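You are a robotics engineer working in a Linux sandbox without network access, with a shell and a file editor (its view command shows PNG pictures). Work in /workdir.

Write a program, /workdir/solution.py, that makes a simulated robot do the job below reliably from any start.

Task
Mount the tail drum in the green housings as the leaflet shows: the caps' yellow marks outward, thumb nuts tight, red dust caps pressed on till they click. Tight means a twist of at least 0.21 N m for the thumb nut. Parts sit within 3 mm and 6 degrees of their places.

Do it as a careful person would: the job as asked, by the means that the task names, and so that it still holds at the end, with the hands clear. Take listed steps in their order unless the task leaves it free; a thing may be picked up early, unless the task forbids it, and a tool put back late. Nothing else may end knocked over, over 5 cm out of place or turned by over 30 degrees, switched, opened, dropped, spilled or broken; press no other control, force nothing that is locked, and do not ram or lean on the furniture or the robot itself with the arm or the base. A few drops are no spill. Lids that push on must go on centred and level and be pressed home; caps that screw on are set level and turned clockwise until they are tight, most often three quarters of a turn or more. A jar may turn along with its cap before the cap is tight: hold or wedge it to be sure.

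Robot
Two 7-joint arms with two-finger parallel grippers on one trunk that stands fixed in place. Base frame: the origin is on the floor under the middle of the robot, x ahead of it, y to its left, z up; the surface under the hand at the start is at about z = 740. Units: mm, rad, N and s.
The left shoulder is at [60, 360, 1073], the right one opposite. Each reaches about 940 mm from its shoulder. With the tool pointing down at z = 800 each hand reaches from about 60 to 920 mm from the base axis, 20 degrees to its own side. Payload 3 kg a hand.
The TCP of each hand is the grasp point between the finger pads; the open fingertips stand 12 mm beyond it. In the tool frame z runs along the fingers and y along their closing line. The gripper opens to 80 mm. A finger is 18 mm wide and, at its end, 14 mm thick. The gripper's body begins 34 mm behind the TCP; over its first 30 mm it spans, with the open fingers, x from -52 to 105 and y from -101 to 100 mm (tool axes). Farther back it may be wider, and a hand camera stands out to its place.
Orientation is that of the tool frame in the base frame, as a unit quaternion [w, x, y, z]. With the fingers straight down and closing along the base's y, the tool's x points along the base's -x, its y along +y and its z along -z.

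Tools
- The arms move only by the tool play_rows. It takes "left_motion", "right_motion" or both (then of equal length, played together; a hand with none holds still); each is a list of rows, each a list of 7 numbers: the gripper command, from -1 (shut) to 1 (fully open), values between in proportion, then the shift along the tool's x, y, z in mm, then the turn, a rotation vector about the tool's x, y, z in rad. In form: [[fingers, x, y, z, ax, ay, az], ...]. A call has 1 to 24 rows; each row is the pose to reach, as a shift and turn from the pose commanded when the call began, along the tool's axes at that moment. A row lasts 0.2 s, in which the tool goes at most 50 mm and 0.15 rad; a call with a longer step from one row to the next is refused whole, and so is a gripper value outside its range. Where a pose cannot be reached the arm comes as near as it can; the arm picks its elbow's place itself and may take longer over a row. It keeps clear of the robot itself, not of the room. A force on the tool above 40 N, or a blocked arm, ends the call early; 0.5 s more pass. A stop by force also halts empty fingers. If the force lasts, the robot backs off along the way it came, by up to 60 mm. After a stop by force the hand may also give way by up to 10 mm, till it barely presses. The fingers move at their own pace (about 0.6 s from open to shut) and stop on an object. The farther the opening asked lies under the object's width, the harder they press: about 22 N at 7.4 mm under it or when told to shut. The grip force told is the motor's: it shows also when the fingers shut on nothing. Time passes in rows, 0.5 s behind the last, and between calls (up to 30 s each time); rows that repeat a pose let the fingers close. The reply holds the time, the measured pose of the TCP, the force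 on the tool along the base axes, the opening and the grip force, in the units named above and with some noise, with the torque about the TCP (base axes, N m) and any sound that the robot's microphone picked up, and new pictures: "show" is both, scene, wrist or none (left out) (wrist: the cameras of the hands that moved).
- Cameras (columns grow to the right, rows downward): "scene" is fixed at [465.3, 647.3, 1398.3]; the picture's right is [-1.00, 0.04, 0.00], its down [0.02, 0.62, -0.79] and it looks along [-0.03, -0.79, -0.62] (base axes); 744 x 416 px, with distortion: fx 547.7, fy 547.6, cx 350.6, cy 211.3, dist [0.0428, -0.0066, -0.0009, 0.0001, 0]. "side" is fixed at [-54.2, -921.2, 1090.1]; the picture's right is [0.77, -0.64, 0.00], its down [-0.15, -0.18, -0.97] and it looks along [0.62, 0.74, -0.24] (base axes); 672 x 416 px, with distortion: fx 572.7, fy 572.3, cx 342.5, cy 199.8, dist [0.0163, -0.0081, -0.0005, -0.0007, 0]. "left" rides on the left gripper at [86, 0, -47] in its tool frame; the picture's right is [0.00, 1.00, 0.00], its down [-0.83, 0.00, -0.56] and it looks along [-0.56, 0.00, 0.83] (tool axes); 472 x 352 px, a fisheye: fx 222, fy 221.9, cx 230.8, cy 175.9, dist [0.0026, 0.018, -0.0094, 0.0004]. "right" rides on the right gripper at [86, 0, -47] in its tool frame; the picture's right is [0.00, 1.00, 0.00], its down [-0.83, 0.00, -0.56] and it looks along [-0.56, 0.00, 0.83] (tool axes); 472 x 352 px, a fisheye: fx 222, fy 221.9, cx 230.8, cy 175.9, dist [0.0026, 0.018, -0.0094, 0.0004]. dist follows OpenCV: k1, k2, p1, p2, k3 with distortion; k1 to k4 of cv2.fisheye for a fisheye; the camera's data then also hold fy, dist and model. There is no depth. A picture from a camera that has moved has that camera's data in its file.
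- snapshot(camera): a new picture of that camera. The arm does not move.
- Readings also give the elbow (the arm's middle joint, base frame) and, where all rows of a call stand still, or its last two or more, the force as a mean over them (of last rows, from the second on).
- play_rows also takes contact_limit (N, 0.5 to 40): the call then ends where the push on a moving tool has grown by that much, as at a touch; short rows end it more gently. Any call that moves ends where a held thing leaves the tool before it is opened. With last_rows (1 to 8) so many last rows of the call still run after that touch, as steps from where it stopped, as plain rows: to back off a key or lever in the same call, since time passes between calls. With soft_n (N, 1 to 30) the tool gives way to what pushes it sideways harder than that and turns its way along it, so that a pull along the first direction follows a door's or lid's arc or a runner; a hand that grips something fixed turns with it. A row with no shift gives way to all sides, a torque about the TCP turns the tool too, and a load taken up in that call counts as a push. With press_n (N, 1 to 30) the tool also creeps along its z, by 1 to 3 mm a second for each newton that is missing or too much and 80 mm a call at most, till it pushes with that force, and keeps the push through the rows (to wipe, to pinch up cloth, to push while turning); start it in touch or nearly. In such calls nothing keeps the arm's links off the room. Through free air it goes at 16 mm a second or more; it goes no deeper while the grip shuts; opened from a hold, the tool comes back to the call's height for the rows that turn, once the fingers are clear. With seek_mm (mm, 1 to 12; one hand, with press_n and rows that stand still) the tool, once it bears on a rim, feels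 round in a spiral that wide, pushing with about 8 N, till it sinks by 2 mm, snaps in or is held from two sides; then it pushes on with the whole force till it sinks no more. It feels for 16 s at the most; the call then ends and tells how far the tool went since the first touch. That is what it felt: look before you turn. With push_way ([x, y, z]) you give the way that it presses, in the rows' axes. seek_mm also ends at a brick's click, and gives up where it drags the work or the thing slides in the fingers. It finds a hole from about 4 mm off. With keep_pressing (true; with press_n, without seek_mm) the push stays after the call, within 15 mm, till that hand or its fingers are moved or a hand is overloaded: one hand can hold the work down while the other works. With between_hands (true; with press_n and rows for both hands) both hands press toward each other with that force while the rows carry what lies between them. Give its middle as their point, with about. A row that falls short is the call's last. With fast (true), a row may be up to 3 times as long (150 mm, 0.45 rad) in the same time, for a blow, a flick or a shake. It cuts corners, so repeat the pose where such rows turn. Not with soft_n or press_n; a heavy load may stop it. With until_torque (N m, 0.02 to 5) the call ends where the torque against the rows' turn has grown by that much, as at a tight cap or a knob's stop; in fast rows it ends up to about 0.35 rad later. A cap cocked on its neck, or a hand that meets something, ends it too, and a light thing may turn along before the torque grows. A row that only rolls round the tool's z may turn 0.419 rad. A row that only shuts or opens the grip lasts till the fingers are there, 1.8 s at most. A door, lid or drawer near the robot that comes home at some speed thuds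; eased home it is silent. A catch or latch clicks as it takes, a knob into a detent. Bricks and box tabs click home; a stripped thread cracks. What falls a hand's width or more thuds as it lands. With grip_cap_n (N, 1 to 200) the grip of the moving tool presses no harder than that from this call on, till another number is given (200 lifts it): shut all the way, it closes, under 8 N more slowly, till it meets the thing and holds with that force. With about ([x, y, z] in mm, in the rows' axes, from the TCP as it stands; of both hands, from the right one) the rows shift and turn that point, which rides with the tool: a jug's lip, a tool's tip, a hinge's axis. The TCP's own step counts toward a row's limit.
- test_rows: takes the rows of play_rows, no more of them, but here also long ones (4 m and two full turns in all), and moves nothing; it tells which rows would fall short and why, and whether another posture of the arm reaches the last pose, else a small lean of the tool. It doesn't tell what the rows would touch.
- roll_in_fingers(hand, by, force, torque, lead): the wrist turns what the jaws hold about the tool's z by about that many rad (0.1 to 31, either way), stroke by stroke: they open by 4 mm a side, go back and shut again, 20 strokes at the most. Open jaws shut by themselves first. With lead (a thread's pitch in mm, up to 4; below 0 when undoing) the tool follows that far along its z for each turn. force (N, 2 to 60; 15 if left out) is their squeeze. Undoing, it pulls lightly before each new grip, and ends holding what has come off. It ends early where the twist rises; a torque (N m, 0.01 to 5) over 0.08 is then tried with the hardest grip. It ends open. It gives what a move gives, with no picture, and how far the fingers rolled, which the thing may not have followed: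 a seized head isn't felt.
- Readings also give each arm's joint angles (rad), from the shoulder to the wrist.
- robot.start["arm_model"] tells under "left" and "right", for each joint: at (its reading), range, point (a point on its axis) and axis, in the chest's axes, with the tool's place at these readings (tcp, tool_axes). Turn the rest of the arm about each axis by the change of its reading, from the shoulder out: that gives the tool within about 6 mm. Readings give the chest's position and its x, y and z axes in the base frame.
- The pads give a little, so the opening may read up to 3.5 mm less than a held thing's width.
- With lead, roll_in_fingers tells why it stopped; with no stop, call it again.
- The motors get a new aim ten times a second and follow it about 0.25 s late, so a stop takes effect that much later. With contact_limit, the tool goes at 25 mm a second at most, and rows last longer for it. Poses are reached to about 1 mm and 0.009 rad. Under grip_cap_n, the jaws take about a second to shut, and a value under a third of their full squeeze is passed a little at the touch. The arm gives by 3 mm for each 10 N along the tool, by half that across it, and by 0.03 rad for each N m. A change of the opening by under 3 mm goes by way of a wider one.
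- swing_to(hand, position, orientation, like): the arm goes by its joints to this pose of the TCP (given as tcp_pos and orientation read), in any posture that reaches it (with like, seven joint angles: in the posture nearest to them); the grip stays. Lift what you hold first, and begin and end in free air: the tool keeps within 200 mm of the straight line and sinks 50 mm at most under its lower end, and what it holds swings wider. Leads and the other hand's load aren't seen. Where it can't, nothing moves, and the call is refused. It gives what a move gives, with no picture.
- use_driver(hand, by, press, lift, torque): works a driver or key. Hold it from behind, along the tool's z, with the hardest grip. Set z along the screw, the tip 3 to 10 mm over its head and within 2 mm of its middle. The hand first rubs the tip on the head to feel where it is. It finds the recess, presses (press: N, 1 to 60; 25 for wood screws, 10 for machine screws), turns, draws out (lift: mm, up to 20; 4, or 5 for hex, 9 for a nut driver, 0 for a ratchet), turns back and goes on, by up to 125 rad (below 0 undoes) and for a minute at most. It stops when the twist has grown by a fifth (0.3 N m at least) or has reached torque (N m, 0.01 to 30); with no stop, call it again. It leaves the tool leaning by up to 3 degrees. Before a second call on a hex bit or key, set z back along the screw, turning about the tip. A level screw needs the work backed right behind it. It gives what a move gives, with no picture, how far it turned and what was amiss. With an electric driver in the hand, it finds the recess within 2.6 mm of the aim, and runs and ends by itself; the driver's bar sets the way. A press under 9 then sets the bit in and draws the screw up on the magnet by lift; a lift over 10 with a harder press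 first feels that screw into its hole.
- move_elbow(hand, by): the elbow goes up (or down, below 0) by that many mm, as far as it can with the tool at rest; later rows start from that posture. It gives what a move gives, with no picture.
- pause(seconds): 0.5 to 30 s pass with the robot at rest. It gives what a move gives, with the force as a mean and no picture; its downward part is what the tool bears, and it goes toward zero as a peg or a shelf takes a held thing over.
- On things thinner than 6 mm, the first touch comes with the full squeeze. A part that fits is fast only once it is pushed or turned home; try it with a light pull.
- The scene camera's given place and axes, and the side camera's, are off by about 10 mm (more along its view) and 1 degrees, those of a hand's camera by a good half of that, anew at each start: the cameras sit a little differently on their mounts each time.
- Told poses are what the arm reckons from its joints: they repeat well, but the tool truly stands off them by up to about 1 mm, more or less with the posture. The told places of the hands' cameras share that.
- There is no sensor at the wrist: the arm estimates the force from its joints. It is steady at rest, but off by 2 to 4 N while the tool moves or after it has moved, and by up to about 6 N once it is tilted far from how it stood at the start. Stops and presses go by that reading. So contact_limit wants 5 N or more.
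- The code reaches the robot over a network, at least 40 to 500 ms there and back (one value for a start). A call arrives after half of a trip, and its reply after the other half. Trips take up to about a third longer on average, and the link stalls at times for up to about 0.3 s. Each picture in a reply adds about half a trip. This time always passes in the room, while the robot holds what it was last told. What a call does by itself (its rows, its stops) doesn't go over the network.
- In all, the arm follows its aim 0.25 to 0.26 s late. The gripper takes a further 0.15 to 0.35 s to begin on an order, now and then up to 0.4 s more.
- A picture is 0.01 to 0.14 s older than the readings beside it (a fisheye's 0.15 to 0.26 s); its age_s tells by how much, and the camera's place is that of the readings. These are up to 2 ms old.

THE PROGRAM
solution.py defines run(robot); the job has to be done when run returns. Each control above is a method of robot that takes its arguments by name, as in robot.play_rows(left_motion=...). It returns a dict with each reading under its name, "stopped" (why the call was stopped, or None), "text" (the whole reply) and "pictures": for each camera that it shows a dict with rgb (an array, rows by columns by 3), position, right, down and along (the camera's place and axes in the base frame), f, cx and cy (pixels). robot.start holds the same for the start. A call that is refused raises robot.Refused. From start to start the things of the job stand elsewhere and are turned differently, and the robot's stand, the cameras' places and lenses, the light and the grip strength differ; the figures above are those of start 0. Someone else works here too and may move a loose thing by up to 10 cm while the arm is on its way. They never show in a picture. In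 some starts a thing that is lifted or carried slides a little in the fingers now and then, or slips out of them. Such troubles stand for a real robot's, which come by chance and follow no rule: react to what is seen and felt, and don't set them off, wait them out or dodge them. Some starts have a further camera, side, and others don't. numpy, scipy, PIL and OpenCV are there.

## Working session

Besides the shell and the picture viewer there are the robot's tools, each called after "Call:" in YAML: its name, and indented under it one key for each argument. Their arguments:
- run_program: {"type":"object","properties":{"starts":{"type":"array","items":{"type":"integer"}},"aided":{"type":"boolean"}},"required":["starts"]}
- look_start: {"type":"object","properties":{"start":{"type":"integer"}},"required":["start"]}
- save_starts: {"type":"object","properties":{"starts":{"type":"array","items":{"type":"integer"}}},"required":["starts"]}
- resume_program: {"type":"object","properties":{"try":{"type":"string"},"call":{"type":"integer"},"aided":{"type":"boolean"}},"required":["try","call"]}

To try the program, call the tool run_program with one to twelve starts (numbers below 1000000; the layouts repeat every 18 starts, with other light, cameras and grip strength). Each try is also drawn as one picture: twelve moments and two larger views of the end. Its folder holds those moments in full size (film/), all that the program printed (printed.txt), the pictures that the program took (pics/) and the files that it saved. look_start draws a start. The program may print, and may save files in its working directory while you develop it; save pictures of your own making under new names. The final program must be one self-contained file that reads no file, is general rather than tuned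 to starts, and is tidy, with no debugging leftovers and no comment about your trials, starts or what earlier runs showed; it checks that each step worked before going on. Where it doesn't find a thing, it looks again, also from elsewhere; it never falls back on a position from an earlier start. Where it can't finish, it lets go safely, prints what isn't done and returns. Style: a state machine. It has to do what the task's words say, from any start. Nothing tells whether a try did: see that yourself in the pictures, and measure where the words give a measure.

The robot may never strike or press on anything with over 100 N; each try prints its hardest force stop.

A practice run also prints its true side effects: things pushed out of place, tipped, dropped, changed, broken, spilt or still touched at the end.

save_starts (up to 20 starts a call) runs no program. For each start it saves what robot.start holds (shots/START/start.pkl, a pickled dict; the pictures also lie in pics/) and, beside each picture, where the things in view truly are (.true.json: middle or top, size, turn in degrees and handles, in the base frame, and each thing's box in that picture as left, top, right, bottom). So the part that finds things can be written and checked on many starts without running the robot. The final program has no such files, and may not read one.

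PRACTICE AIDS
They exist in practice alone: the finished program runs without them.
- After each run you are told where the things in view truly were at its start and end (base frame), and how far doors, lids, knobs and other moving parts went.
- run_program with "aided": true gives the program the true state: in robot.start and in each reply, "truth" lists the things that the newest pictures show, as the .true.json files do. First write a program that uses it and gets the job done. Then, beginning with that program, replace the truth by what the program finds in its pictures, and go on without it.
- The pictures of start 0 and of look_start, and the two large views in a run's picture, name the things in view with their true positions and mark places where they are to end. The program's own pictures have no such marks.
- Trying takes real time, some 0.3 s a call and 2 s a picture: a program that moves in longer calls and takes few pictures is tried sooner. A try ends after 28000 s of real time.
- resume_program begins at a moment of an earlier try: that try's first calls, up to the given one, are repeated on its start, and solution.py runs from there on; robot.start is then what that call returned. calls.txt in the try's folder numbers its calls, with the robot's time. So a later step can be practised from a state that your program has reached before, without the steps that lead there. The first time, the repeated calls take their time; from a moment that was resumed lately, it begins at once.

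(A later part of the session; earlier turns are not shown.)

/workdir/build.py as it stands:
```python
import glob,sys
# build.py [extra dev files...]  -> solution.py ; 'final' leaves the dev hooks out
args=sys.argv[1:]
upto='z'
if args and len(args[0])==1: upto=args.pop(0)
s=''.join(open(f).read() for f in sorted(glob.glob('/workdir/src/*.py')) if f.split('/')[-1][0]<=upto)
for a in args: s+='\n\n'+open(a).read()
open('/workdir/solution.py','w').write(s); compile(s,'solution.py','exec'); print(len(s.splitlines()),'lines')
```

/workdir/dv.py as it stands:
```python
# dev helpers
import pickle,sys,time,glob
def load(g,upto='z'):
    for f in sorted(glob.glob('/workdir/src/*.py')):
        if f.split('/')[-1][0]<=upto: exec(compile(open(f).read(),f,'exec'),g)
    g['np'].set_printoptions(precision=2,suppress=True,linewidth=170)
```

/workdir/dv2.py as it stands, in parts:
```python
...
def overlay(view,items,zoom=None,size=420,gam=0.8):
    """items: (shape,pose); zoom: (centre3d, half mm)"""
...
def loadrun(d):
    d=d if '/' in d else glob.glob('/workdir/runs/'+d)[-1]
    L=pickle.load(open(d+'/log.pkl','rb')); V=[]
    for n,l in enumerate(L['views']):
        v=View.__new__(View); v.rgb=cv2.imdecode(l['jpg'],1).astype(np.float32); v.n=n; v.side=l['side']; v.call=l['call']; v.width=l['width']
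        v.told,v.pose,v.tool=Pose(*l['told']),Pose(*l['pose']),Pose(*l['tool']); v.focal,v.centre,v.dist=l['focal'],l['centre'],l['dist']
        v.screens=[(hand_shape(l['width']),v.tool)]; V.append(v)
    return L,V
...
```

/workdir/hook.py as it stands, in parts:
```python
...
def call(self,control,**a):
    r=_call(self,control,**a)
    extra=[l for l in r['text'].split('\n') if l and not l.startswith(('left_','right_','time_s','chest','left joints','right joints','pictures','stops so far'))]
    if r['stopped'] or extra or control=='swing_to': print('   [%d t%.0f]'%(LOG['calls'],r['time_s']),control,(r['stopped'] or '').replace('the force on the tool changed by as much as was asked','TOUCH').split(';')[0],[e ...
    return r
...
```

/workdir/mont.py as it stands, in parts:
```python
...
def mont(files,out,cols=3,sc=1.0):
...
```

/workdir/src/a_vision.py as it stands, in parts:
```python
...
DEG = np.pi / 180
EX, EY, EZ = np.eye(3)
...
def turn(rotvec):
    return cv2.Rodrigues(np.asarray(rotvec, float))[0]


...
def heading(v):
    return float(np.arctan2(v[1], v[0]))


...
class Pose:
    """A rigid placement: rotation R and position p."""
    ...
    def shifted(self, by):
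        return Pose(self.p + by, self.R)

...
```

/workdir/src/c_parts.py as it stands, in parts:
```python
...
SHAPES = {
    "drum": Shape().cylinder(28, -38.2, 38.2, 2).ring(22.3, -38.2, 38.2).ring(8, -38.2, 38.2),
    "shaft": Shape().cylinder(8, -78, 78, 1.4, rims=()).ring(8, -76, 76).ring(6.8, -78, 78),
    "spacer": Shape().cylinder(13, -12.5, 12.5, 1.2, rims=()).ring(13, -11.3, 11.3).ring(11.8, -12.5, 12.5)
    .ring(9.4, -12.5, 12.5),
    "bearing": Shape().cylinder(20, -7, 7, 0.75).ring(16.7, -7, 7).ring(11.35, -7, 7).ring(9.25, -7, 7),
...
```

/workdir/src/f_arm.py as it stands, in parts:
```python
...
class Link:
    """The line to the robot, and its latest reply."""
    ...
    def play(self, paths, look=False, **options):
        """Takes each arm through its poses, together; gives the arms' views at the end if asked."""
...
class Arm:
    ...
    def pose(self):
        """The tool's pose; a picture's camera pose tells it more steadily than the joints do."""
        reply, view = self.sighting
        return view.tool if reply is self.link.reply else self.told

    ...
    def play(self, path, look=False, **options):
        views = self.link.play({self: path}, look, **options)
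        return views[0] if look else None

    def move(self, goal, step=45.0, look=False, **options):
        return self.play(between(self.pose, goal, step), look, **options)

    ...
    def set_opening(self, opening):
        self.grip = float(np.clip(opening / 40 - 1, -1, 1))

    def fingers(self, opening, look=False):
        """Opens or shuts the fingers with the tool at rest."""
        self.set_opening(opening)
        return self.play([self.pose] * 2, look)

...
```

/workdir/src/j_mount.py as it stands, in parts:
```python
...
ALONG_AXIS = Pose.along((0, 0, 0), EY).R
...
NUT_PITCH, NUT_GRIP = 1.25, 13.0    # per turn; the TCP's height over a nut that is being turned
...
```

```bash
cd /workdir && grep -v '^ *$' runs/027_start40/printed.txt | awk '/STATE DISCS/{f=1} /STATE CAPS/{f=0} f' | grep -E 'find|TROUBLE|pushed' | sed -E 's/ +/ /g' | cut -c1-100 | paste - - | head -14; grep -h 'pushed short' runs/027*/printed.txt | awk '{printf "%s ",$3}'; echo; grep -v '^ *$' runs/027_start40/printed.txt | grep -B34 -m1 'does not come tight' | sed -E 's/ +/ /g' | cut -c1-210
```

```text
 pushed short 1.9	 find v82 left bearing [0.05 1.69 0.08] 0.58
 pushed short 1.7	 find v83 left bearing [0.01 1.3 0.08] 0.59
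 pushed short 1.9	 find v84 left bearing [-0.01 1.32 0.05] 0.60
TROUBLE While fitting the end discs: the left bearing does not go in against its lip. t335 call 183 	 pushed short 1.2
 find v94 left bearing [0.11 1.47 0.06] 0.61	 pushed short 1.6
 find v95 left bearing [-0.03 1.33 0.03] 0.60	 pushed short 1.9
 find v96 left bearing [0.01 1.27 0.1 ] 0.61	TROUBLE While fitting the end discs: the left bearing does not go in against its lip. t379 call 210 
 pushed short 1.8	 find v106 left bearing [0.09 1.27 0.09] 0.60
 pushed short 1.6	 find v107 left bearing [-0.06 1.17 0.1 ] 0.60
 find v112 left disc [ 0.77 -0.13 -0.11] 0.79	 pushed short -0.6
 find v114 right bearing [ 0.1 -0.5 0.11] 0.58	 find v119 right disc [-0.59 -0.42 0.38] 0.88
0.6 -0.6 1.9 1.7 1.9 1.2 1.6 1.9 1.8 1.6 -0.6 0.6 0.5 0.2 1.0 -0.7 1.5 -0.4 1.8 1.2 -1.0 -1.0 1.6 -1.2 1.1 
 [365 t980] play_rows stopped in row 5 (left hand): TOUCH []
 lowered nut 6.4
 base v146 [558.71 -31.67 784.42] 0.05 0.65 1
 find v146 left far nut [-0.53 1.04 7.19] 0.64
 find v146 left far nut [-0.18 1.03 6.88] 0.63
 find v146 left far nut None 0.31
 [371 t1057] roll_in_fingers ['fingers rolled: 20.071', 'strokes: 7']
 find v147 left far nut None 0.17
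 find v147 left far nut [-0.39 0.05 3.33] 0.71
 find v147 left far nut [-0.46 0.21 3.21] 0.71
 [374 t1124] roll_in_fingers ['fingers rolled: 15.708', 'strokes: 6']
 find v148 left far nut None 0.18
 find v148 left far nut [-0.75 0.01 0.47] 0.74
 find v148 left far nut [-0.82 0.16 0.36] 0.73
 [377 t1158] roll_in_fingers ['fingers rolled: 6.091', 'strokes: 3']
 find v149 left far nut None 0.23
 find v149 left far nut [-0.47 -0.18 0.02] 0.70
 find v149 left far nut [-0.65 -0.07 -0.23] 0.72
 [380 t1202] roll_in_fingers ['fingers rolled: 3.997', 'strokes: 4']
 find v150 left far nut None 0.36
 find v150 left far nut None 0.26
 find v150 left far nut [-0.66 0.89 -0.07] 0.82
 [383 t1225] roll_in_fingers ['fingers rolled: 3.997', 'strokes: 3']
 find v151 left far nut None 0.29
 find v151 left far nut [0.01 0.45 0.11] 0.68
 find v151 left far nut [-0.28 0.47 -0.1 ] 0.69
 [386 t1255] roll_in_fingers ['fingers rolled: 4.032', 'strokes: 4']
 find v152 left far nut None 0.23
 find v152 left far nut [-0.02 0.38 0.12] 0.78
 find v152 left far nut [-0.17 0.46 -0.04] 0.79
 [389 t1300] roll_in_fingers ['fingers rolled: 4.171', 'strokes: 5']
 find v153 left far nut None 0.35
 find v153 left far nut None 0.24
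 find v153 left far nut [-0.65 0.21 -0.72] 0.76
TROUBLE While fitting and tightening the thumb nuts: the left far nut does not come tight. t1303 call 392 views 154
```

```bash
cd /workdir && grep -v '^ *$' runs/027_start42/printed.txt | grep -E '^(pick|FERRY|AGAIN|TROUBLE|stock|   truth|   \[)' | sed -E 's/(drum|shaft|disc|dust cap|cap|nut|spacer)\([^)]*\)[0-9.]* ?//g; s/ +/ /g' | grep -v 'spacer' | cut -c1-170 | head -40; grep -v '^ *$' runs/027_start45/printed.txt | grep -B9 -A1 'drum is not seen' | cut -c1-230
```

```text
stock [507.76 69.99 784.17] bearing(268,-9,759)0.47 bearing(555,447,759)0.42 
 truth bearing(556,449,760|40,0) bearing(270,-9,760|65,0) 
stock [508.44 69.75 784.18] bearing(555,448,759)0.42 bearing(268,-10,759)0.41 
pick left bearing cost 0.0 True [556.19 449.09 759.88] moved [ 0.56 0.94 -0.05] merit 0.48 w 13.8 [0.24 0. 7.54] t132
 [57 t139] play_rows stopped in row 19 (left hand): the held thing left the tool ['heard: thud']
TROUBLE While taking up the drum: the bearing slipped out of the fingers. t141 call 58 views 41
 truth bearing(531,504,760|-4,145) bearing(270,-9,760|65,0) 
stock [509.33 69.88 784.18] bearing(269,-9,760)0.40 bearing(582,-413,760)0.20 
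AGAIN bearing [ 582.02 -413.37 760.02] -> (array([ 559.99, -498.59, 759.99]), array([-0., 1., -0.]), 0.39)
pick right bearing cost 2.6 False [ 559.99 -498.59 759.99] moved [-22.04 -85.22 -0.02] merit 0.39 w 22.5 None t179
pick left drum cost 0.2 True [638.62 287.29 767.56] moved [ 0.72 0.19 -0.45] merit 0.72 w 55.2 [ 0.93 -0. 2.23] t194
 [83 t202] swing_to []
pick right shaft cost 0.0 True [361.83 57.15 767.98] moved [-1.26 -0.49 0.05] merit 0.46 w 15.3 [ 1.24 -0. 1.96] t217
pick right bearing cost 0.1 True [268.42 -8.89 760.3 ] moved [-1.08 0.29 0.18] merit 0.49 w 39.0 [ 1.37 -0. -0.06] t353
 [185 t398] swing_to []
AGAIN bearing [ 559.99 -498.59 759.99] -> None
 truth bearing(531,504,760|-4,145) bearing(439,-2,986|0,94) 
stock [506.73 70.98 784.22] bearing(705,-69,760)0.28
AGAIN bearing [705.77 -69.22 760.03] -> None
 truth bearing(531,504,760|-4,145) bearing(439,188,986|0,94) 
stock [506.78 71. 784.18] bearing(490,479,760)0.28
 truth bearing(531,504,760|-4,145) bearing(439,187,986|0,95) 
stock [506.55 71.15 784.12] bearing(233,373,760)0.25
 [218 t469] swing_to []
pick right bearing cost 10.5 False [233.43 373.12 760. ] moved [0. 0. 0.] merit 0.25 w 49.2 None t469
pick right bearing cost 11.4 False [233.43 373.12 760. ] moved [0. 0. 0.] merit 0.25 w 49.2 None t469
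pick right bearing cost 11.8 False [233.43 373.12 760. ] moved [0. 0. 0.] merit 0.25 w 49.2 None t469
pick right bearing cost 13.9 False [233.43 373.12 760. ] moved [0. 0. 0.] merit 0.25 w 49.2 None t469
pick right bearing cost 14.8 False [233.43 373.12 760. ] moved [0. 0. 0.] merit 0.25 w 49.2 None t469
pick right bearing cost 13.4 False [233.43 373.12 760. ] moved [0. 0. 0.] merit 0.25 w 49.2 None t469
pick right bearing cost 14.5 False [233.43 373.12 760. ] moved [0. 0. 0.] merit 0.25 w 49.2 None t469
pick right bearing cost 15.7 False [233.43 373.12 760. ] moved [0. 0. 0.] merit 0.25 w 49.2 None t469
pick right bearing cost 16.2 False [233.43 373.12 760. ] moved [0. 0. 0.] merit 0.25 w 49.2 None t469
pick right bearing cost 16.5 False [233.43 373.12 760. ] moved [0. 0. 0.] merit 0.25 w 49.2 None t469
 truth bearing(531,504,760|-4,145) bearing(438,612,988|0,95) 
stock [506.64 71.65 784.12] bearing(234,348,760)0.27
 [247 t492] swing_to []
pick right bearing cost 12.8 False [234.9 348.66 760.05] moved [0. 0. 0.] merit 0.27 w 49.2 None t492
pick right bearing cost 13.6 False [234.9 348.66 760.05] moved [0. 0. 0.] merit 0.27 w 49.2 None t492
pick right bearing cost 13.1 False [234.9 348.66 760.05] moved [0. 0. 0.] merit 0.27 w 49.2 None t492
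   base v115 [560.03 -28.43 783.98] -0.02 0.69 1
   base v116 [559.62 -27.94 784.16] -0.07 0.56 2
   lowered drum -0.2
   base v117 [559.94 -28.46 784.57] -0.15 0.67 1
   find v117 drum None 0.33
   base v118 [559.87 -28.47 784.43] -0.15 0.67 2
   find v118 drum None 0.35
   base v119 [559.86 -28.57 784.57] -0.14 0.66 2
   find v119 drum None 0.39
TROUBLE While setting the drum into the housings: the drum is not seen on its seat. t508 call 260 views 120
   truth drum(560,-26,783|90,0) shaft(560,-27,783|90,135) spacer(560,-81,783|90,169) bearing(560,45,784|-90,172) disc(410,167,780|-82,0) cap(528,173,763|130,0) spacer(560,25,783|-90,99) bearing(560,-101,784|90,176) disc(354,-371,7
```

```bash
cd /workdir && for s in 40 50 45 36; do echo == $s; grep -E 'roll_in_fingers|come tight|STATE NUTS' runs/027_start$s/printed.txt | sed -E "s/.*roll_in_fingers//; s/fingers rolled: //; s/'strokes: /s/; s/[]['\,]//g; s/STATE NUTS.*/|NUT|/; s/TROUBLE.*/|TROUBLE|/; s/the twist at the wrist rose to the torque asked for/ROSE/" | tr '\n' ';' | sed 's/  */ /g; s/|NUT|/\n/g'; echo; done; grep -h 'roll_in_fingers' runs/02[4-7]*/printed.txt | sed -E "s/.*roll_in_fingers//; s/\[.*//" | sort | uniq -c
```

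```text
== 40

; 20.246 s7; 15.708 s6; 7.453 s4; 8.203 s8; 3.997 s3; 6.859 s4; ROSE 3.683 s4; 1.204 s2;
; 20.071 s7; 15.708 s6; 6.091 s3; 3.997 s4; 3.997 s3; 4.032 s4; 4.171 s5;|TROUBLE|;
; ROSE 4.328 s4; 1.204 s2;
; 17.628 s7; 15.708 s6; 9.704 s5; 3.997 s3; 3.997 s3; 3.997 s4; ROSE 1.152 s2; 1.204 s2;
; 17.628 s7; 15.708 s6; 14.434 s7; 7.138 s5; 5.236 s3; 3.997 s4; 7.383 s4;|TROUBLE|;
; 3.997 s3; 3.997 s3; 3.997 s3; 3.997 s4; 4.869 s4; 3.997 s3; 5.55 s4;|TROUBLE|;
; 5.341 s5; 3.997 s4; ROSE 3.037 s3; 1.204 s2;
== 50

; 20.42 s7; 15.708 s6; ROSE 2.129 s3; 1.204 s2;
; 20.246 s7; 15.708 s6; the arm has no room for the strokes 4.189 s7; 5.131 s5; 5.812 s5; ROSE 2.025 s4; 1.204 s2;
; 16.93 s6; 16.406 s6; 4.695 s3; ROSE 2.548 s4; 13.806 s7; 3.997 s3; 3.997 s3;|TROUBLE|;
; 3.997 s3; 3.997 s3; 4.485 s3; 3.997 s6; ROSE 2.531 s4; 1.204 s2;
; 17.104 s6; 15.708 s6; 10.367 s6; 3.997 s4; 3.997 s4; 3.997 s3; ROSE 3.787 s5; 1.204 s2;
== 45

; 20.246 s7; 15.708 s6; 3.997 s4; ROSE 3.264 s5; 1.204 s2;
; 20.071 s7; 15.708 s6; ROSE 2.688 s3; 1.204 s2;
; 17.628 s7; 15.708 s6; ROSE 6.196 s4; 1.204 s2;
; 17.628 s7; 15.708 s6; 8.36 s7; ROSE 3.787 s4; 1.204 s2;
== 36

; 20.42 s7; 15.708 s6; ROSE 1.937 s3; ROSE 0.995 s2;
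; 20.071 s7; 15.708 s6; ROSE 2.182 s3; 1.204 s2;
; 17.104 s6; 16.406 s6; ROSE 4.8 s4; 1.204 s2;
; 17.802 s7; 15.708 s6; ROSE 4.049 s4; 1.204 s2;
    275   
      1  the arm has no room for the strokes 
     86  the twist at the wrist rose to the torque asked for 
```

```bash
cd /workdir && sed -n 95,204p src/a_vision.py; python - <<'E'
import sys; sys.path.insert(0,'/workdir')
from dv import *; load(globals()); exec(open('/workdir/dv2.py').read())
L,V=loadrun('027_start42'); ims=[]
P=np.array([531,504,760.])
for i in range(41,50):
    v=V[i]
    if v.side=='left': ims.append(overlay(v,[],(P,110),300))
L,V=loadrun('027_start45')
for i in (117,119):
    v=V[i]; ims.append(overlay(v,[(SHAPES['drum'],Pose([560,-27,783.5],ALONG_AXIS))],(np.array([560,-27,783.]),110),300))
mont(ims,'/workdir/v/a.png',6)
E
```

```text
        """The pose with its z along the axis and its x level."""
        z = unit(axis)
        x = unit(np.cross(EZ, z)) if abs(z[2]) < 0.99 else unit(np.cross(EY, z))
        return Pose(p, np.column_stack([x, np.cross(z, x), z]))


# ---------------------------------------------------------------- pictures

class View:
    """A fisheye picture of a hand camera, with the poses of the camera and of its tool."""

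    def __init__(self, picture):
        self.rgb = np.asarray(picture["rgb"], np.float32)
        u, _, vt = np.linalg.svd(np.array([picture[k] for k in ("right", "down", "along")]).T)
        self.told = self.pose = Pose(picture["position"], u @ vt)
        self.focal = np.array([picture["f"], picture["fy"]])
        self.centre = np.array([picture["cx"], picture["cy"]])
        self.dist = np.array(picture["dist"], float)
        self.tool = None
        self.screens = []

    @cached_property
    def opponent(self):
        """Brightness and two colour differences, in which edges are sought."""
        mix = np.array([[0.3, 0.5, 0.2], [1.5, -1.5, 0], [0.6, 0.6, -1.2]], np.float32)
        return cv2.GaussianBlur(self.rgb, (0, 0), 0.6) @ mix.T

    @cached_property
    def tints(self):
        """How well each pixel matches each material, judged against the bench's own colour."""
        log = np.log(cv2.GaussianBlur(self.rgb, (0, 0), 0.7) + 6)
        tone = np.stack([log[..., 0] - log[..., 1], log[..., 1] - log[..., 2], log[..., 1]], -1)
        wood = np.array([0.24, 0.39, 4.84], np.float32)
        for width in (0.14, 0.08):
            near = (np.abs(tone - wood) < [width, 1.4 * width, 1]).all(-1)
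            if near.mean() > 0.03:
                wood = np.median(tone[near], 0)
        red, yellow, light = np.moveaxis(tone - wood, -1, 0)
        grey = ramp(np.hypot(red + 0.2, yellow + 0.33), 0.24, 0.13)
        glare = ramp(self.rgb[..., :2].min(-1), 225, 245)
        return {
            "wood": ramp(np.hypot(red, 0.7 * (yellow - 0.02)), 0.17, 0.09),
            "brass": np.maximum(ramp(yellow - 1.3 * red, 0.1, 0.24) * ramp(red, -0.3, -0.2), 0.8 * glare),
            "grey": grey,
            "black": grey * ramp(light, -0.15, -0.45),
            "steel": np.maximum(grey, ramp(red, 0.1, 0.2) * ramp(red - yellow, 0.55, 0.35) * ramp(yellow - 1.3 * red, 0.1, 0)),
            "green": ramp(red, -0.27, -0.38) * ramp(yellow, -0.55, -0.42),
            "blue": ramp(yellow, -0.45, -0.62) * ramp(red, -0.18, -0.3),
            "red": ramp(red, 0.25, 0.45) * ramp(red - yellow, 0.3, 0.5),
        }

    def shows(self, points):
        """Which points are in the picture and not behind the hand."""
        flat = points.reshape(-1, 3)
        shown = self.inside(self.project(flat))
        for shape, place in self.screens:
            shown[shown] = ~shape.blocks(place.inv(self.pose.p), place.inv(flat[shown]), shrink=-0.8)
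        return shown.reshape(points.shape[:-1])

    @cached_property
    def clear(self):
        """A map that is 1 where the picture shows the room and not the hand."""
        rows, columns = self.rgb.shape[:2]
        pixels = np.stack(np.meshgrid(np.arange(0.5, columns, 2), np.arange(0.5, rows, 2)), -1)
        return cv2.resize(self.shows(self.pose(self.rays(pixels) * 200)).astype(np.float32), (columns, rows))

    @cached_property
    def bare_wood(self):
        return self.tints["wood"] * self.clear

    def _stretch(self, angle):
        a, k = angle * angle, self.dist
        return 1 + a * (k[0] + a * (k[1] + a * (k[2] + a * k[3])))

    def project(self, points):
        q = (np.asarray(points, float) - self.pose.p) @ self.pose.R
        radius = np.hypot(q[..., 0], q[..., 1]) + 1e-9
        angle = np.minimum(np.arctan2(radius, q[..., 2]), 1.45)
        return q[..., :2] * (angle * self._stretch(angle) / radius)[..., None] * self.focal + self.centre

    def rays(self, pixels):
        """Unit rays in the camera's own axes."""
        m = (np.asarray(pixels, float) - self.centre) / self.focal
        radius = np.linalg.norm(m, axis=-1) + 1e-12
        angle = radius
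        for _ in range(5):
            angle = radius / self._stretch(angle)
        return np.concatenate([m * (np.sin(angle) / radius)[..., None], np.cos(angle)[..., None]], -1)

    def inside(self, pixels, margin=3):
        rows, columns = self.rgb.shape[:2]
        u, v = pixels[..., 0], pixels[..., 1]
        return ((u > margin) & (u < columns - 1 - margin) & (v > margin) & (v < rows - 1 - margin)
                & (np.hypot(u - self.centre[0], v - self.centre[1]) < 1.03 * self.focal[0] - margin))


def sample(image, pixels, how=cv2.INTER_LINEAR):
    """The image's values at pixel positions of any shape."""
    shape = pixels.shape[:-1]
    flat = pixels.reshape(-1, 2).astype(np.float32)
    width = 256
    padded = np.zeros((-(-max(len(flat), 1) // width) * width, 2), np.float32)
    padded[:len(flat)] = flat
    values = cv2.remap(image, padded.reshape(-1, width, 2), None, how, borderMode=cv2.BORDER_REPLICATE)
    return values.reshape(-1, *image.shape[2:])[:len(flat)].reshape(*shape, *image.shape[2:])


def on_plane(camera, rays, height):
    """Where rays (in the camera's axes) meet the level plane at this height."""
    way = rays @ camera.R.T
```

View /workdir/v/a.png

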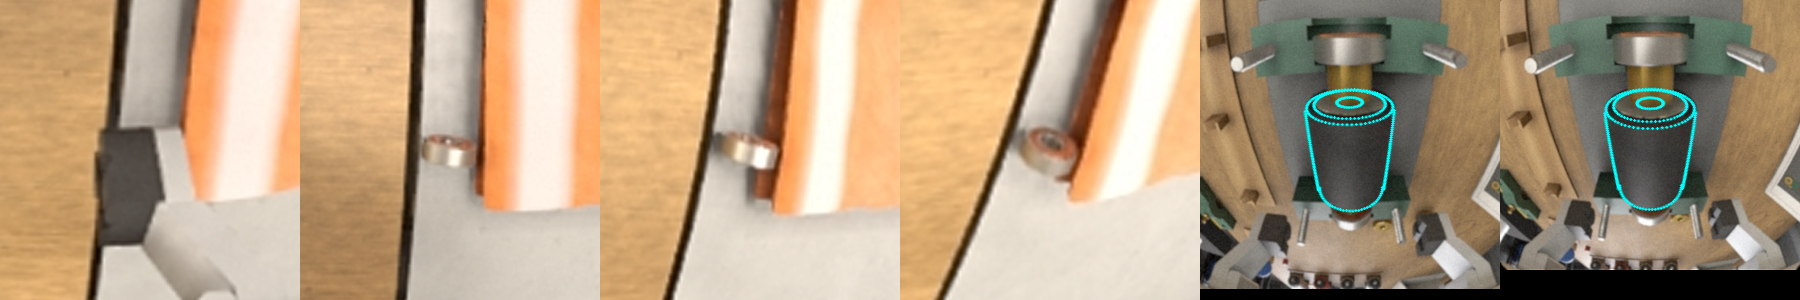

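```bash
cd /workdir && cp -r src src_bak6 && cat > exp9.py <<'E'
def main(robot):
    L=Link(robot); a=L.arms[0]; a.set_opening(37)
    def show(tag):
        r=L.reply; print(tag,'t%.0f'%r['time_s'],'z%.1f'%a.pose.p[2],'yaw %.0f'%(heading(-a.pose.R[:,0])/DEG),'w',a.width,'grip',r['left_grip_force'],'F',r['left_ft_force'],'T',r['left_torque'])
    show('start'); home=a.pose
    def twist(dz):
        a.set_opening(37); a.move(home.shifted(dz*EZ),step=5); a.play([a.pose]*4); show('open')
        a.fingers(0); a.play([a.pose]*4); show(' shut')
        for k in range(4):
            p=a.pose
            a.play([p@Pose(R=turn(0.05*i*EZ)) for i in range(1,6)]+[p@Pose(R=turn(0.25*EZ))]*(3*(k%2))); show('  turned')
        a.play([a.pose]*4); show('  still')
        a.fingers(37); a.play([a.pose]*4); show(' open')
    for by,tq in ((12,0.26),(12,0.5)):
        a.move(home,step=5)
        r=L.call('roll_in_fingers',hand='left',by=by,force=60,torque=tq,lead=NUT_PITCH); print([l for l in r['text'].split('\n') if not l.startswith(('right','chest'))][:3]); show('rolled')
    twist(0); twist(-2)
E
python build.py hook.py exp9.py; sed -n 376,381p runs/027_start40/calls.txt
```

```text
2251 lines
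376 1125.8 s play_rows
377 1158.0 s roll_in_fingers
378 1158.0 s snapshot
379 1159.6 s play_rows
380 1202.4 s roll_in_fingers
381 1202.5 s snapshot
```

Call:
resume_program:
  try: "027_start40"
  call: 379
  aided: true

```text
start 40: the program ran to its end; ended at 1312 s after 26 calls; force stops 0; side effects: housing cap is still touched; picture: runs/028_start40/film.png
truly, at the start (base frame, mm): tail drum middle [514.0, 255.0, 768.0], turned -93.0 degrees; drum shaft middle [400.0, -90.0, 768.0], turned -90.0 degrees; brass spacer middle [477.0, 114.0, 753.0], turned 161.0 degrees; ball bearing middle [423.0, 139.0, 760.0], turned 6.0 degrees; end disc middle [360.0, 156.0, 779.0], turned -118.0 degrees; housing cap middle [625.0, 191.0, 763.0], turned 121.0 degrees; brass spacer middle [357.0, -353.0, 753.0], turned 36.0 degrees; ball bearing middle [574.0, -281.0, 760.0], turned 101.0 degrees; end disc middle [429.0, -318.0, 780.0], turned -119.0 degrees; housing cap middle [585.0, -392.0, 763.0], turned -9.0 degrees; dust cap middle [463.0, -108.0, 748.0], turned 86.0 degrees; thumb nut middle [686.0, 289.0, 747.0], turned 75.0 degrees; thumb nut middle [334.0, 97.0, 747.0], turned 95.0 degrees; dust cap middle [738.0, -310.0, 748.0], turned 83.0 degrees; thumb nut middle [336.0, -245.0, 747.0], turned 12.0 degrees; thumb nut middle [661.0, -102.0, 747.0], turned -95.0 degrees
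truly, at the end (base frame, mm): tail drum middle [559.0, -30.0, 783.0], turned -90.0 degrees; drum shaft middle [559.0, -29.0, 783.0], turned 90.0 degrees; brass spacer middle [559.0, -81.0, 783.0], turned -90.0 degrees; ball bearing middle [559.0, -102.0, 784.0], turned -90.0 degrees; end disc middle [558.0, 53.0, 783.0], turned -90.0 degrees; housing cap middle [559.0, 45.0, 807.0], turned 90.0 degrees; brass spacer middle [558.0, 21.0, 783.0], turned -90.0 degrees; ball bearing middle [558.0, 41.0, 784.0], turned -90.0 degrees; end disc middle [559.0, -114.0, 784.0], turned -90.0 degrees; housing cap middle [559.0, -106.0, 807.0], turned -89.0 degrees; dust cap middle [463.0, -108.0, 748.0], turned 86.0 degrees; thumb nut middle [512.0, 46.0, 813.0], turned 10.0 degrees; thumb nut middle [604.0, 46.0, 813.0], turned 30.0 degrees; dust cap middle [738.0, -310.0, 748.0], turned 83.0 degrees; thumb nut middle [336.0, -245.0, 747.0], turned 12.0 degrees; thumb nut middle [661.0, -102.0, 747.0], turned -95.0 degrees
```

```bash
cd /workdir && ls && wc -l src/*.py && cat runs/028_start40/printed.txt | cut -c1-400 | head -120
```

```text
ba0.py
base0.py
br.py
build.py
cal1.py
dev.py
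dv.py
dv2.py
e1.py
ed.py
exp0.py
exp1.py
exp2.py
exp3.py
exp4.py
exp5.py
exp6.py
exp7.py
exp9.py
hook.py
kin.py
lay.py
lay2.py
lc.py
m1.py
m2.py
m3.py
m4.py
m5.py
m6.py
m7.py
mont.py
ortho.py
pics
plan.py
q.py
runs
s1.py
s2.py
s3.py
sh.py
shots
showlog.py
solution.py
src
src_bak1
src_bak2
src_bak3
src_bak4
src_bak5
src_bak6
start0
td.py
td.sh
td2.py
tg.py
tmp1.py
tmp2.py
v
vis0.py
   205 src/a_vision.py
   183 src/b_shapes.py
    76 src/c_parts.py
    88 src/d_calib.py
   215 src/e_find.py
   305 src/f_arm.py
   183 src/g_bench.py
   212 src/h_hands.py
   223 src/i_drum.py
   264 src/j_mount.py
   198 src/k_job.py
  2152 total
start t1160 z826.6 yaw 121 w 37.2 grip 0.1 F [1.0, 2.4, 0.7] T [-0.08, 0.1, 0.0]
   [2 t1220] roll_in_fingers  ['fingers rolled: 12.008', 'strokes: 5']
['time_s: 1220.4', 'left_tcp_pos: [603.7, 46.0, 829.6]', 'left_orientation: [-0.003, 0.973, -0.232, 0.003]']
rolled t1220 z829.6 yaw 153 w 42.8 grip 0.0 F [1.0, 1.1, 0.9] T [0.09, 0.18, -0.13]
   [4 t1278] roll_in_fingers  ['fingers rolled: 12.008', 'strokes: 5']
['time_s: 1278.1', 'left_tcp_pos: [603.8, 45.5, 828.4]', 'left_orientation: [-0.006, 0.972, -0.234, 0.002]']
rolled t1278 z828.4 yaw 153 w 42.8 grip 0.2 F [1.7, 1.1, 2.2] T [0.04, 0.11, -0.06]
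open t1281 z826.8 yaw 121 w 36.8 grip 0.1 F [0.1, 0.9, 0.9] T [0.02, -0.12, -0.15]
 shut t1284 z826.9 yaw 121 w 27.2 grip 20.6 F [-0.7, 0.4, 0.6] T [0.09, 0.07, -0.19]
  turned t1285 z827.1 yaw 107 w 26.8 grip 20.4 F [-0.6, -2.3, 2.6] T [0.1, 0.02, -0.06]
  turned t1288 z827.2 yaw 92 w 26.6 grip 21.3 F [-4.0, -1.0, 2.3] T [-0.04, 0.01, -0.17]
   [11 t1289] play_rows  ['left hand out of reach, approached as far as the arm can: row 5 (row 5: joint 7 at its end (1 is at the shoulder); short by 0.0 mm and 0.052 rad)']
  turned t1289 z827.4 yaw 81 w 26.8 grip 21.0 F [-5.7, 1.2, 4.1] T [0.18, 0.11, -0.04]
   [12 t1290] play_rows  ['left hand out of reach, approached as far as the arm can: row 2 (row 2: joint 7 at its end (1 is at the shoulder); short by 0.0 mm and 0.105 rad)']
  turned t1290 z827.4 yaw 81 w 26.8 grip 20.8 F [-3.2, 1.4, 4.0] T [0.18, 0.14, 0.0]
  still t1292 z827.4 yaw 81 w 26.8 grip 20.8 F [-3.9, 1.4, 3.7] T [0.16, 0.11, -0.03]
 open t1295 z827.4 yaw 81 w 36.8 grip 0.1 F [1.0, 0.3, 1.9] T [0.16, 0.13, -0.09]
open t1298 z823.8 yaw 121 w 36.8 grip 0.1 F [-0.4, 2.0, 1.1] T [0.03, -0.18, -0.02]
 shut t1301 z823.5 yaw 121 w 27.4 grip 20.9 F [-2.0, 0.8, 1.6] T [-0.12, 0.21, -0.01]
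  turned t1302 z823.5 yaw 107 w 27.0 grip 21.5 F [-0.5, -4.6, 2.3] T [0.18, 0.01, 0.02]
  turned t1305 z823.4 yaw 92 w 26.8 grip 21.5 F [-2.4, 0.5, 2.3] T [0.13, 0.3, -0.26]
   [22 t1306] play_rows  ['left hand out of reach, approached as far as the arm can: row 5 (row 5: joint 7 at its end (1 is at the shoulder); short by 0.0 mm and 0.052 rad)']
  turned t1306 z823.6 yaw 81 w 27.2 grip 21.2 F [-7.4, 0.9, 1.4] T [0.02, -0.01, -0.11]
   [23 t1307] play_rows  ['left hand out of reach, approached as far as the arm can: row 2 (row 2: joint 7 at its end (1 is at the shoulder); short by 0.0 mm and 0.105 rad)']
  turned t1307 z823.6 yaw 81 w 27.2 grip 21.2 F [-7.3, 2.7, 2.3] T [-0.05, 0.15, -0.14]
  still t1309 z823.6 yaw 81 w 27.2 grip 20.7 F [-7.1, 0.3, 1.4] T [0.11, 0.02, -0.23]
 open t1312 z824.5 yaw 81 w 36.4 grip 0.1 F [4.0, 0.4, 2.1] T [0.18, 0.01, -0.24]
                                                                                                                                                                                                                                                                                                                                                                                                                
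```

```bash
cd /workdir && cat exp9.py && cat hook.py && cat dev.py && cat build.py
```

```text
def main(robot):
    L=Link(robot); a=L.arms[0]; a.set_opening(37)
    def show(tag):
        r=L.reply; print(tag,'t%.0f'%r['time_s'],'z%.1f'%a.pose.p[2],'yaw %.0f'%(heading(-a.pose.R[:,0])/DEG),'w',a.width,'grip',r['left_grip_force'],'F',r['left_ft_force'],'T',r['left_torque'])
    show('start'); home=a.pose
    def twist(dz):
        a.set_opening(37); a.move(home.shifted(dz*EZ),step=5); a.play([a.pose]*4); show('open')
        a.fingers(0); a.play([a.pose]*4); show(' shut')
        for k in range(4):
            p=a.pose
            a.play([p@Pose(R=turn(0.05*i*EZ)) for i in range(1,6)]+[p@Pose(R=turn(0.25*EZ))]*(3*(k%2))); show('  turned')
        a.play([a.pose]*4); show('  still')
        a.fingers(37); a.play([a.pose]*4); show(' open')
    for by,tq in ((12,0.26),(12,0.5)):
        a.move(home,step=5)
        r=L.call('roll_in_fingers',hand='left',by=by,force=60,torque=tq,lead=NUT_PITCH); print([l for l in r['text'].split('\n') if not l.startswith(('right','chest'))][:3]); show('rolled')
    twist(0); twist(-2)
# ---- development hooks
import pickle, time, traceback
np.set_printoptions(precision=2,suppress=True,linewidth=170)
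LOG={'views':[],'notes':[],'calls':0}
def pz(p): return (p.p.copy(),p.R.copy())
_look=Arm.look
def look(self):
    new=self.sighting[0] is not self.link.reply
    v=_look(self)
    if new:
        v.n=len(LOG['views'])
        LOG['views'].append(dict(side=self.side,call=LOG['calls'],jpg=cv2.imencode('.png',v.rgb.astype(np.uint8))[1],told=pz(v.told),pose=pz(v.pose),tool=pz(v.tool),width=self.width,focal=v.focal,centre=v.centre,dist=v.dist))
    return v
Arm.look=look
_call=Link.call
def call(self,control,**a):
    r=_call(self,control,**a)
    extra=[l for l in r['text'].split('\n') if l and not l.startswith(('left_','right_','time_s','chest','left joints','right joints','pictures','stops so far'))]
    if r['stopped'] or extra or control=='swing_to': print('   [%d t%.0f]'%(LOG['calls'],r['time_s']),control,(r['stopped'] or '').replace('the force on the tool changed by as much as was asked','TOUCH').split(';')[0],[e[:200] for e in extra if not r['stopped'] or r['stopped'] not in e])
    return r
Link.call=call
_fit=fit
def fit(shape,guess,views,*a,**k):
    f=_fit(shape,guess,views,*a,**k)
    name=[n for n,s in SHAPES.items() if s is shape] or ['base' if shape is BASE else '?']
    if LOG.get('on',True): LOG['notes'].append((name[0],[getattr(v,'n',-1) for v in views],pz(guess),pz(f.pose),f.support,f.count))
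    return f
def save(): pickle.dump(LOG,open('log.pkl','wb'))
_ch=Arm.check_hold
def check_hold(self,view,screens=()):
    k=self.held.pose; LOG['on']=False; h=_ch(self,view,screens); LOG['on']=True
    r=fit(self.held.shape,view.tool@h,[View.bare(view)],[2.5,1,2.5,.3,3,.5],view.tool.R,screens,reaches=(2,1.5)); f=view.tool.inv@r.pose
    if self.held.kind!='drum' or k is not self.held.pose: print('   hold v%d'%view.n,self.held.kind,'SLID' if k is not self.held.pose else '',k.p,'firm',h.p-k.p,'free',f.p-k.p,'ax',(h.axis*np.sign(h.axis@k.axis)-k.axis)/DEG,'%.2f'%r.support)
    return h
Arm.check_hold=check_hold
import copy
def bare(v): w=copy.copy(v); w.screens=v.screens[:1]; return w
View.bare=staticmethod(bare)
_pick=Hands.pick
def pick(self,g):
    p=g.part.pose; ok=_pick(self,g); print('pick',g.arm.side,g.part.kind,'cost %.1f'%g.cost,ok,g.part.pose.p,'moved',g.part.pose.p-p.p,'merit %.2f'%g.part.merit,'w',g.arm.width,g.arm.held and g.arm.held.pose.p,'t%.0f'%self.link.reply['time_s']); return ok
Hands.pick=pick
import io,os
class Counting:
    def __init__(s,r): s.r=r; s.n=0
    def __getattr__(s,k):
        v=getattr(s.r,k)
        if k in('start','Refused'): return v
        def f(**a):
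            s.n+=1; LOG['calls']=s.n; return v(**a)
        return f
def named():
    d={('g',k):v for k,v in globals().items() if isinstance(v,(type,Shape)) and getattr(v,'__module__','')==Pose.__module__}
    d.update({('s',k):v for k,v in SHAPES.items()}); d.update({('t',k):v for k,v in TRAYS.items()}); d['robot',]=LOG['robot']; return d
View.__getstate__=lambda s:{k:(v.astype(np.uint8) if k=='rgb' else v) for k,v in s.__dict__.items() if k not in('opponent','tints','clear','bare_wood')}
def _ss(s,d): s.__dict__.update(d); s.rgb=s.rgb.astype(np.float32)
View.__setstate__=_ss
def checkpoint(name,obj):
    ids={id(v):k for k,v in named().items()}
    class P(pickle.Pickler):
        def persistent_id(s,o): return ids.get(id(o)) or (('reply',) if isinstance(o,dict) and 'time_s' in o else None)
    P(open('ck_%d.pkl'%LOG['robot'].n,'wb')).dump(obj)
def restore(path):
    d=named(); d['reply',]=LOG['robot'].start
    class U(pickle.Unpickler):
        def persistent_load(s,k): return d[k]
    LOG['robot'].n=int(path.split('_')[-1][:-4])
    o=U(open(path,'rb')).load()
    H=o[0] if isinstance(o,tuple) else o
    H=getattr(H,'hands',H)
    for a in H.arms: a.sighting=None,None
    return o
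_run=globals().get('run')
def run(robot):
    LOG['robot']=Counting(robot)
    try: globals().get('main',_run)(LOG['robot'])
    except Exception: traceback.print_exc(file=__import__('sys').stdout)
    LOG.pop('robot'); save(); print(' '*3000)
# ---- development prints and checkpoints
def wrap_(cls,name,after):
    old=getattr(cls,name)
    def f(self,*a,**k):
        r=old(self,*a,**k); after(self,r,*a,**k); return r
    f.__name__=name; setattr(cls,name,f)
def T_(H): return H.link.reply['time_s']
wrap_(Site,'look_at',lambda s,r,*a,**k: print('   base v%d'%s.views[-1].n,s.bench.base.p,'%.2f'%(heading(s.bench.base.R[:,0])/DEG),'%.2f'%LOG['notes'][-1][4],len(s.views)))
wrap_(Site,'lower',lambda s,r,*a,**k: print('   lowered',s.arm.held.kind,'%.1f'%s.height()))
wrap_(Site,'find',lambda s,r,seat,*a,**k: print('   find v%d'%s.views[-1].n,seat,r,'%.2f'%LOG['notes'][-1][4]))
_lk=likeness; CC=[]
def likeness(a,b): r=_lk(a,b); CC.append(r); return r
wrap_(Stack,'near_end_shift',lambda s,r: print('   near v%d'%s.holder.look().n,r,'shaft %.1f'%s.shaft))
def ts(s,r,b): print('   tip v%d'%s.holder.look().n,r,'%.2f@%d'%(max(CC),np.argmax(CC)-6)); CC.clear()
wrap_(Stack,'tip_stayed',ts)
wrap_(Arm,'can_go',lambda s,r,g: r or print('UNREACHABLE',s.side,g[-1].p.round(),re.sub(r'.*hand would fall short: row[ 0-9,]*|\(1 is at the shoulder\)','',LOG['asked'])[:200]))
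wrap_(Arm,'swing',lambda s,r,*a: print('   SWING',s.side,s.pose.p,s.reading('joint angles')))
wrap_(Link,'ask',lambda s,r,*a,**k: LOG.__setitem__('asked',r.get('text','')))
wrap_(Stack,'note_miss',lambda s,r: print('MISS',s.feeder.held.kind,s.misses))
wrap_(Stack,'aim',lambda s,r,*a: print('   aim mismatch',s.mismatch))
wrap_(Stack,'thread',lambda s,r,*a: print('   rings',{k:round(float(v),1) for k,v in s.rings.items()}))
wrap_(Hands,'put_down',lambda s,r,*a: print('FERRY put down',s.bench.loose[-1].kind,s.bench.loose[-1].pose.p))
wrap_(Hands,'calibrate',lambda s,r,*a: print('calib',[a.camera_error.p for a in s.arms]))
_ts=Bench.take_stock
def take_stock(s,*a):
    LOG['on']=False; _ts(s,*a); LOG['on']=True
    print('stock',s.base.p,' '.join('%s(%d,%d,%d)%.2f'%(p.kind,*p.pose.p,p.merit) for p in s.loose))
Bench.take_stock=take_stock
_fa=Bench.find_again
def find_again(s,p,v):
    LOG['on']=False; r=_fa(s,p,v); LOG['on']=True; print('AGAIN',p.kind,p.pose.p,'->',r and (r.pose.p,r.pose.axis,round(r.merit,2))); return r
Bench.find_again=find_again
def truth_(H): return ' '.join('%s(%d,%d,%d|%d,%s)'%(t['name'].split()[-1],*t['centre'],t['yaw'],t.get('tilt')) for t in H.link.reply.get('truth',[]))
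def job_run(self,state=State.SURVEY):
    while state is not State.END:
        print('STATE',state.name,'t%.0f'%T_(self.hands),'call',LOG['robot'].n,'j',[[round(x,1) for x in a.reading('joint angles')[:3]] for a in self.hands.arms])
        if state is not State.SURVEY: checkpoint(state.name,(self.hands,self,state))
        try: state=self.states[state]() or self.due()
        except Trouble as trouble:
            print(f"TROUBLE While {state.value}: {trouble}.",'t%.0f'%T_(self.hands),'call',LOG['robot'].n,'views',len(LOG['views'])); print('   truth',truth_(self.hands))
            state=self.after_trouble(state)
Job.run=job_run
_fe=Arm.feel
def feel(s,goal,force=TOUCH,look=False,slack=3.0):
    v=_fe(s,goal,force,look,slack)
    if slack==5: print('   pushed short %.1f'%(norm(goal.p-s.pose.p)-2))
    return v
Arm.feel=feel
RESUME=None
def main(robot):
    if RESUME:
        H,J,state=restore(RESUME); J.run(state)
    else: Job(robot).run()
import glob,sys
# build.py [extra dev files...]  -> solution.py ; 'final' leaves the dev hooks out
args=sys.argv[1:]
upto='z'
if args and len(args[0])==1: upto=args.pop(0)
s=''.join(open(f).read() for f in sorted(glob.glob('/workdir/src/*.py')) if f.split('/')[-1][0]<=upto)
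for a in args: s+='\n\n'+open(a).read()
open('/workdir/solution.py','w').write(s); compile(s,'solution.py','exec'); print(len(s.splitlines()),'lines')
```

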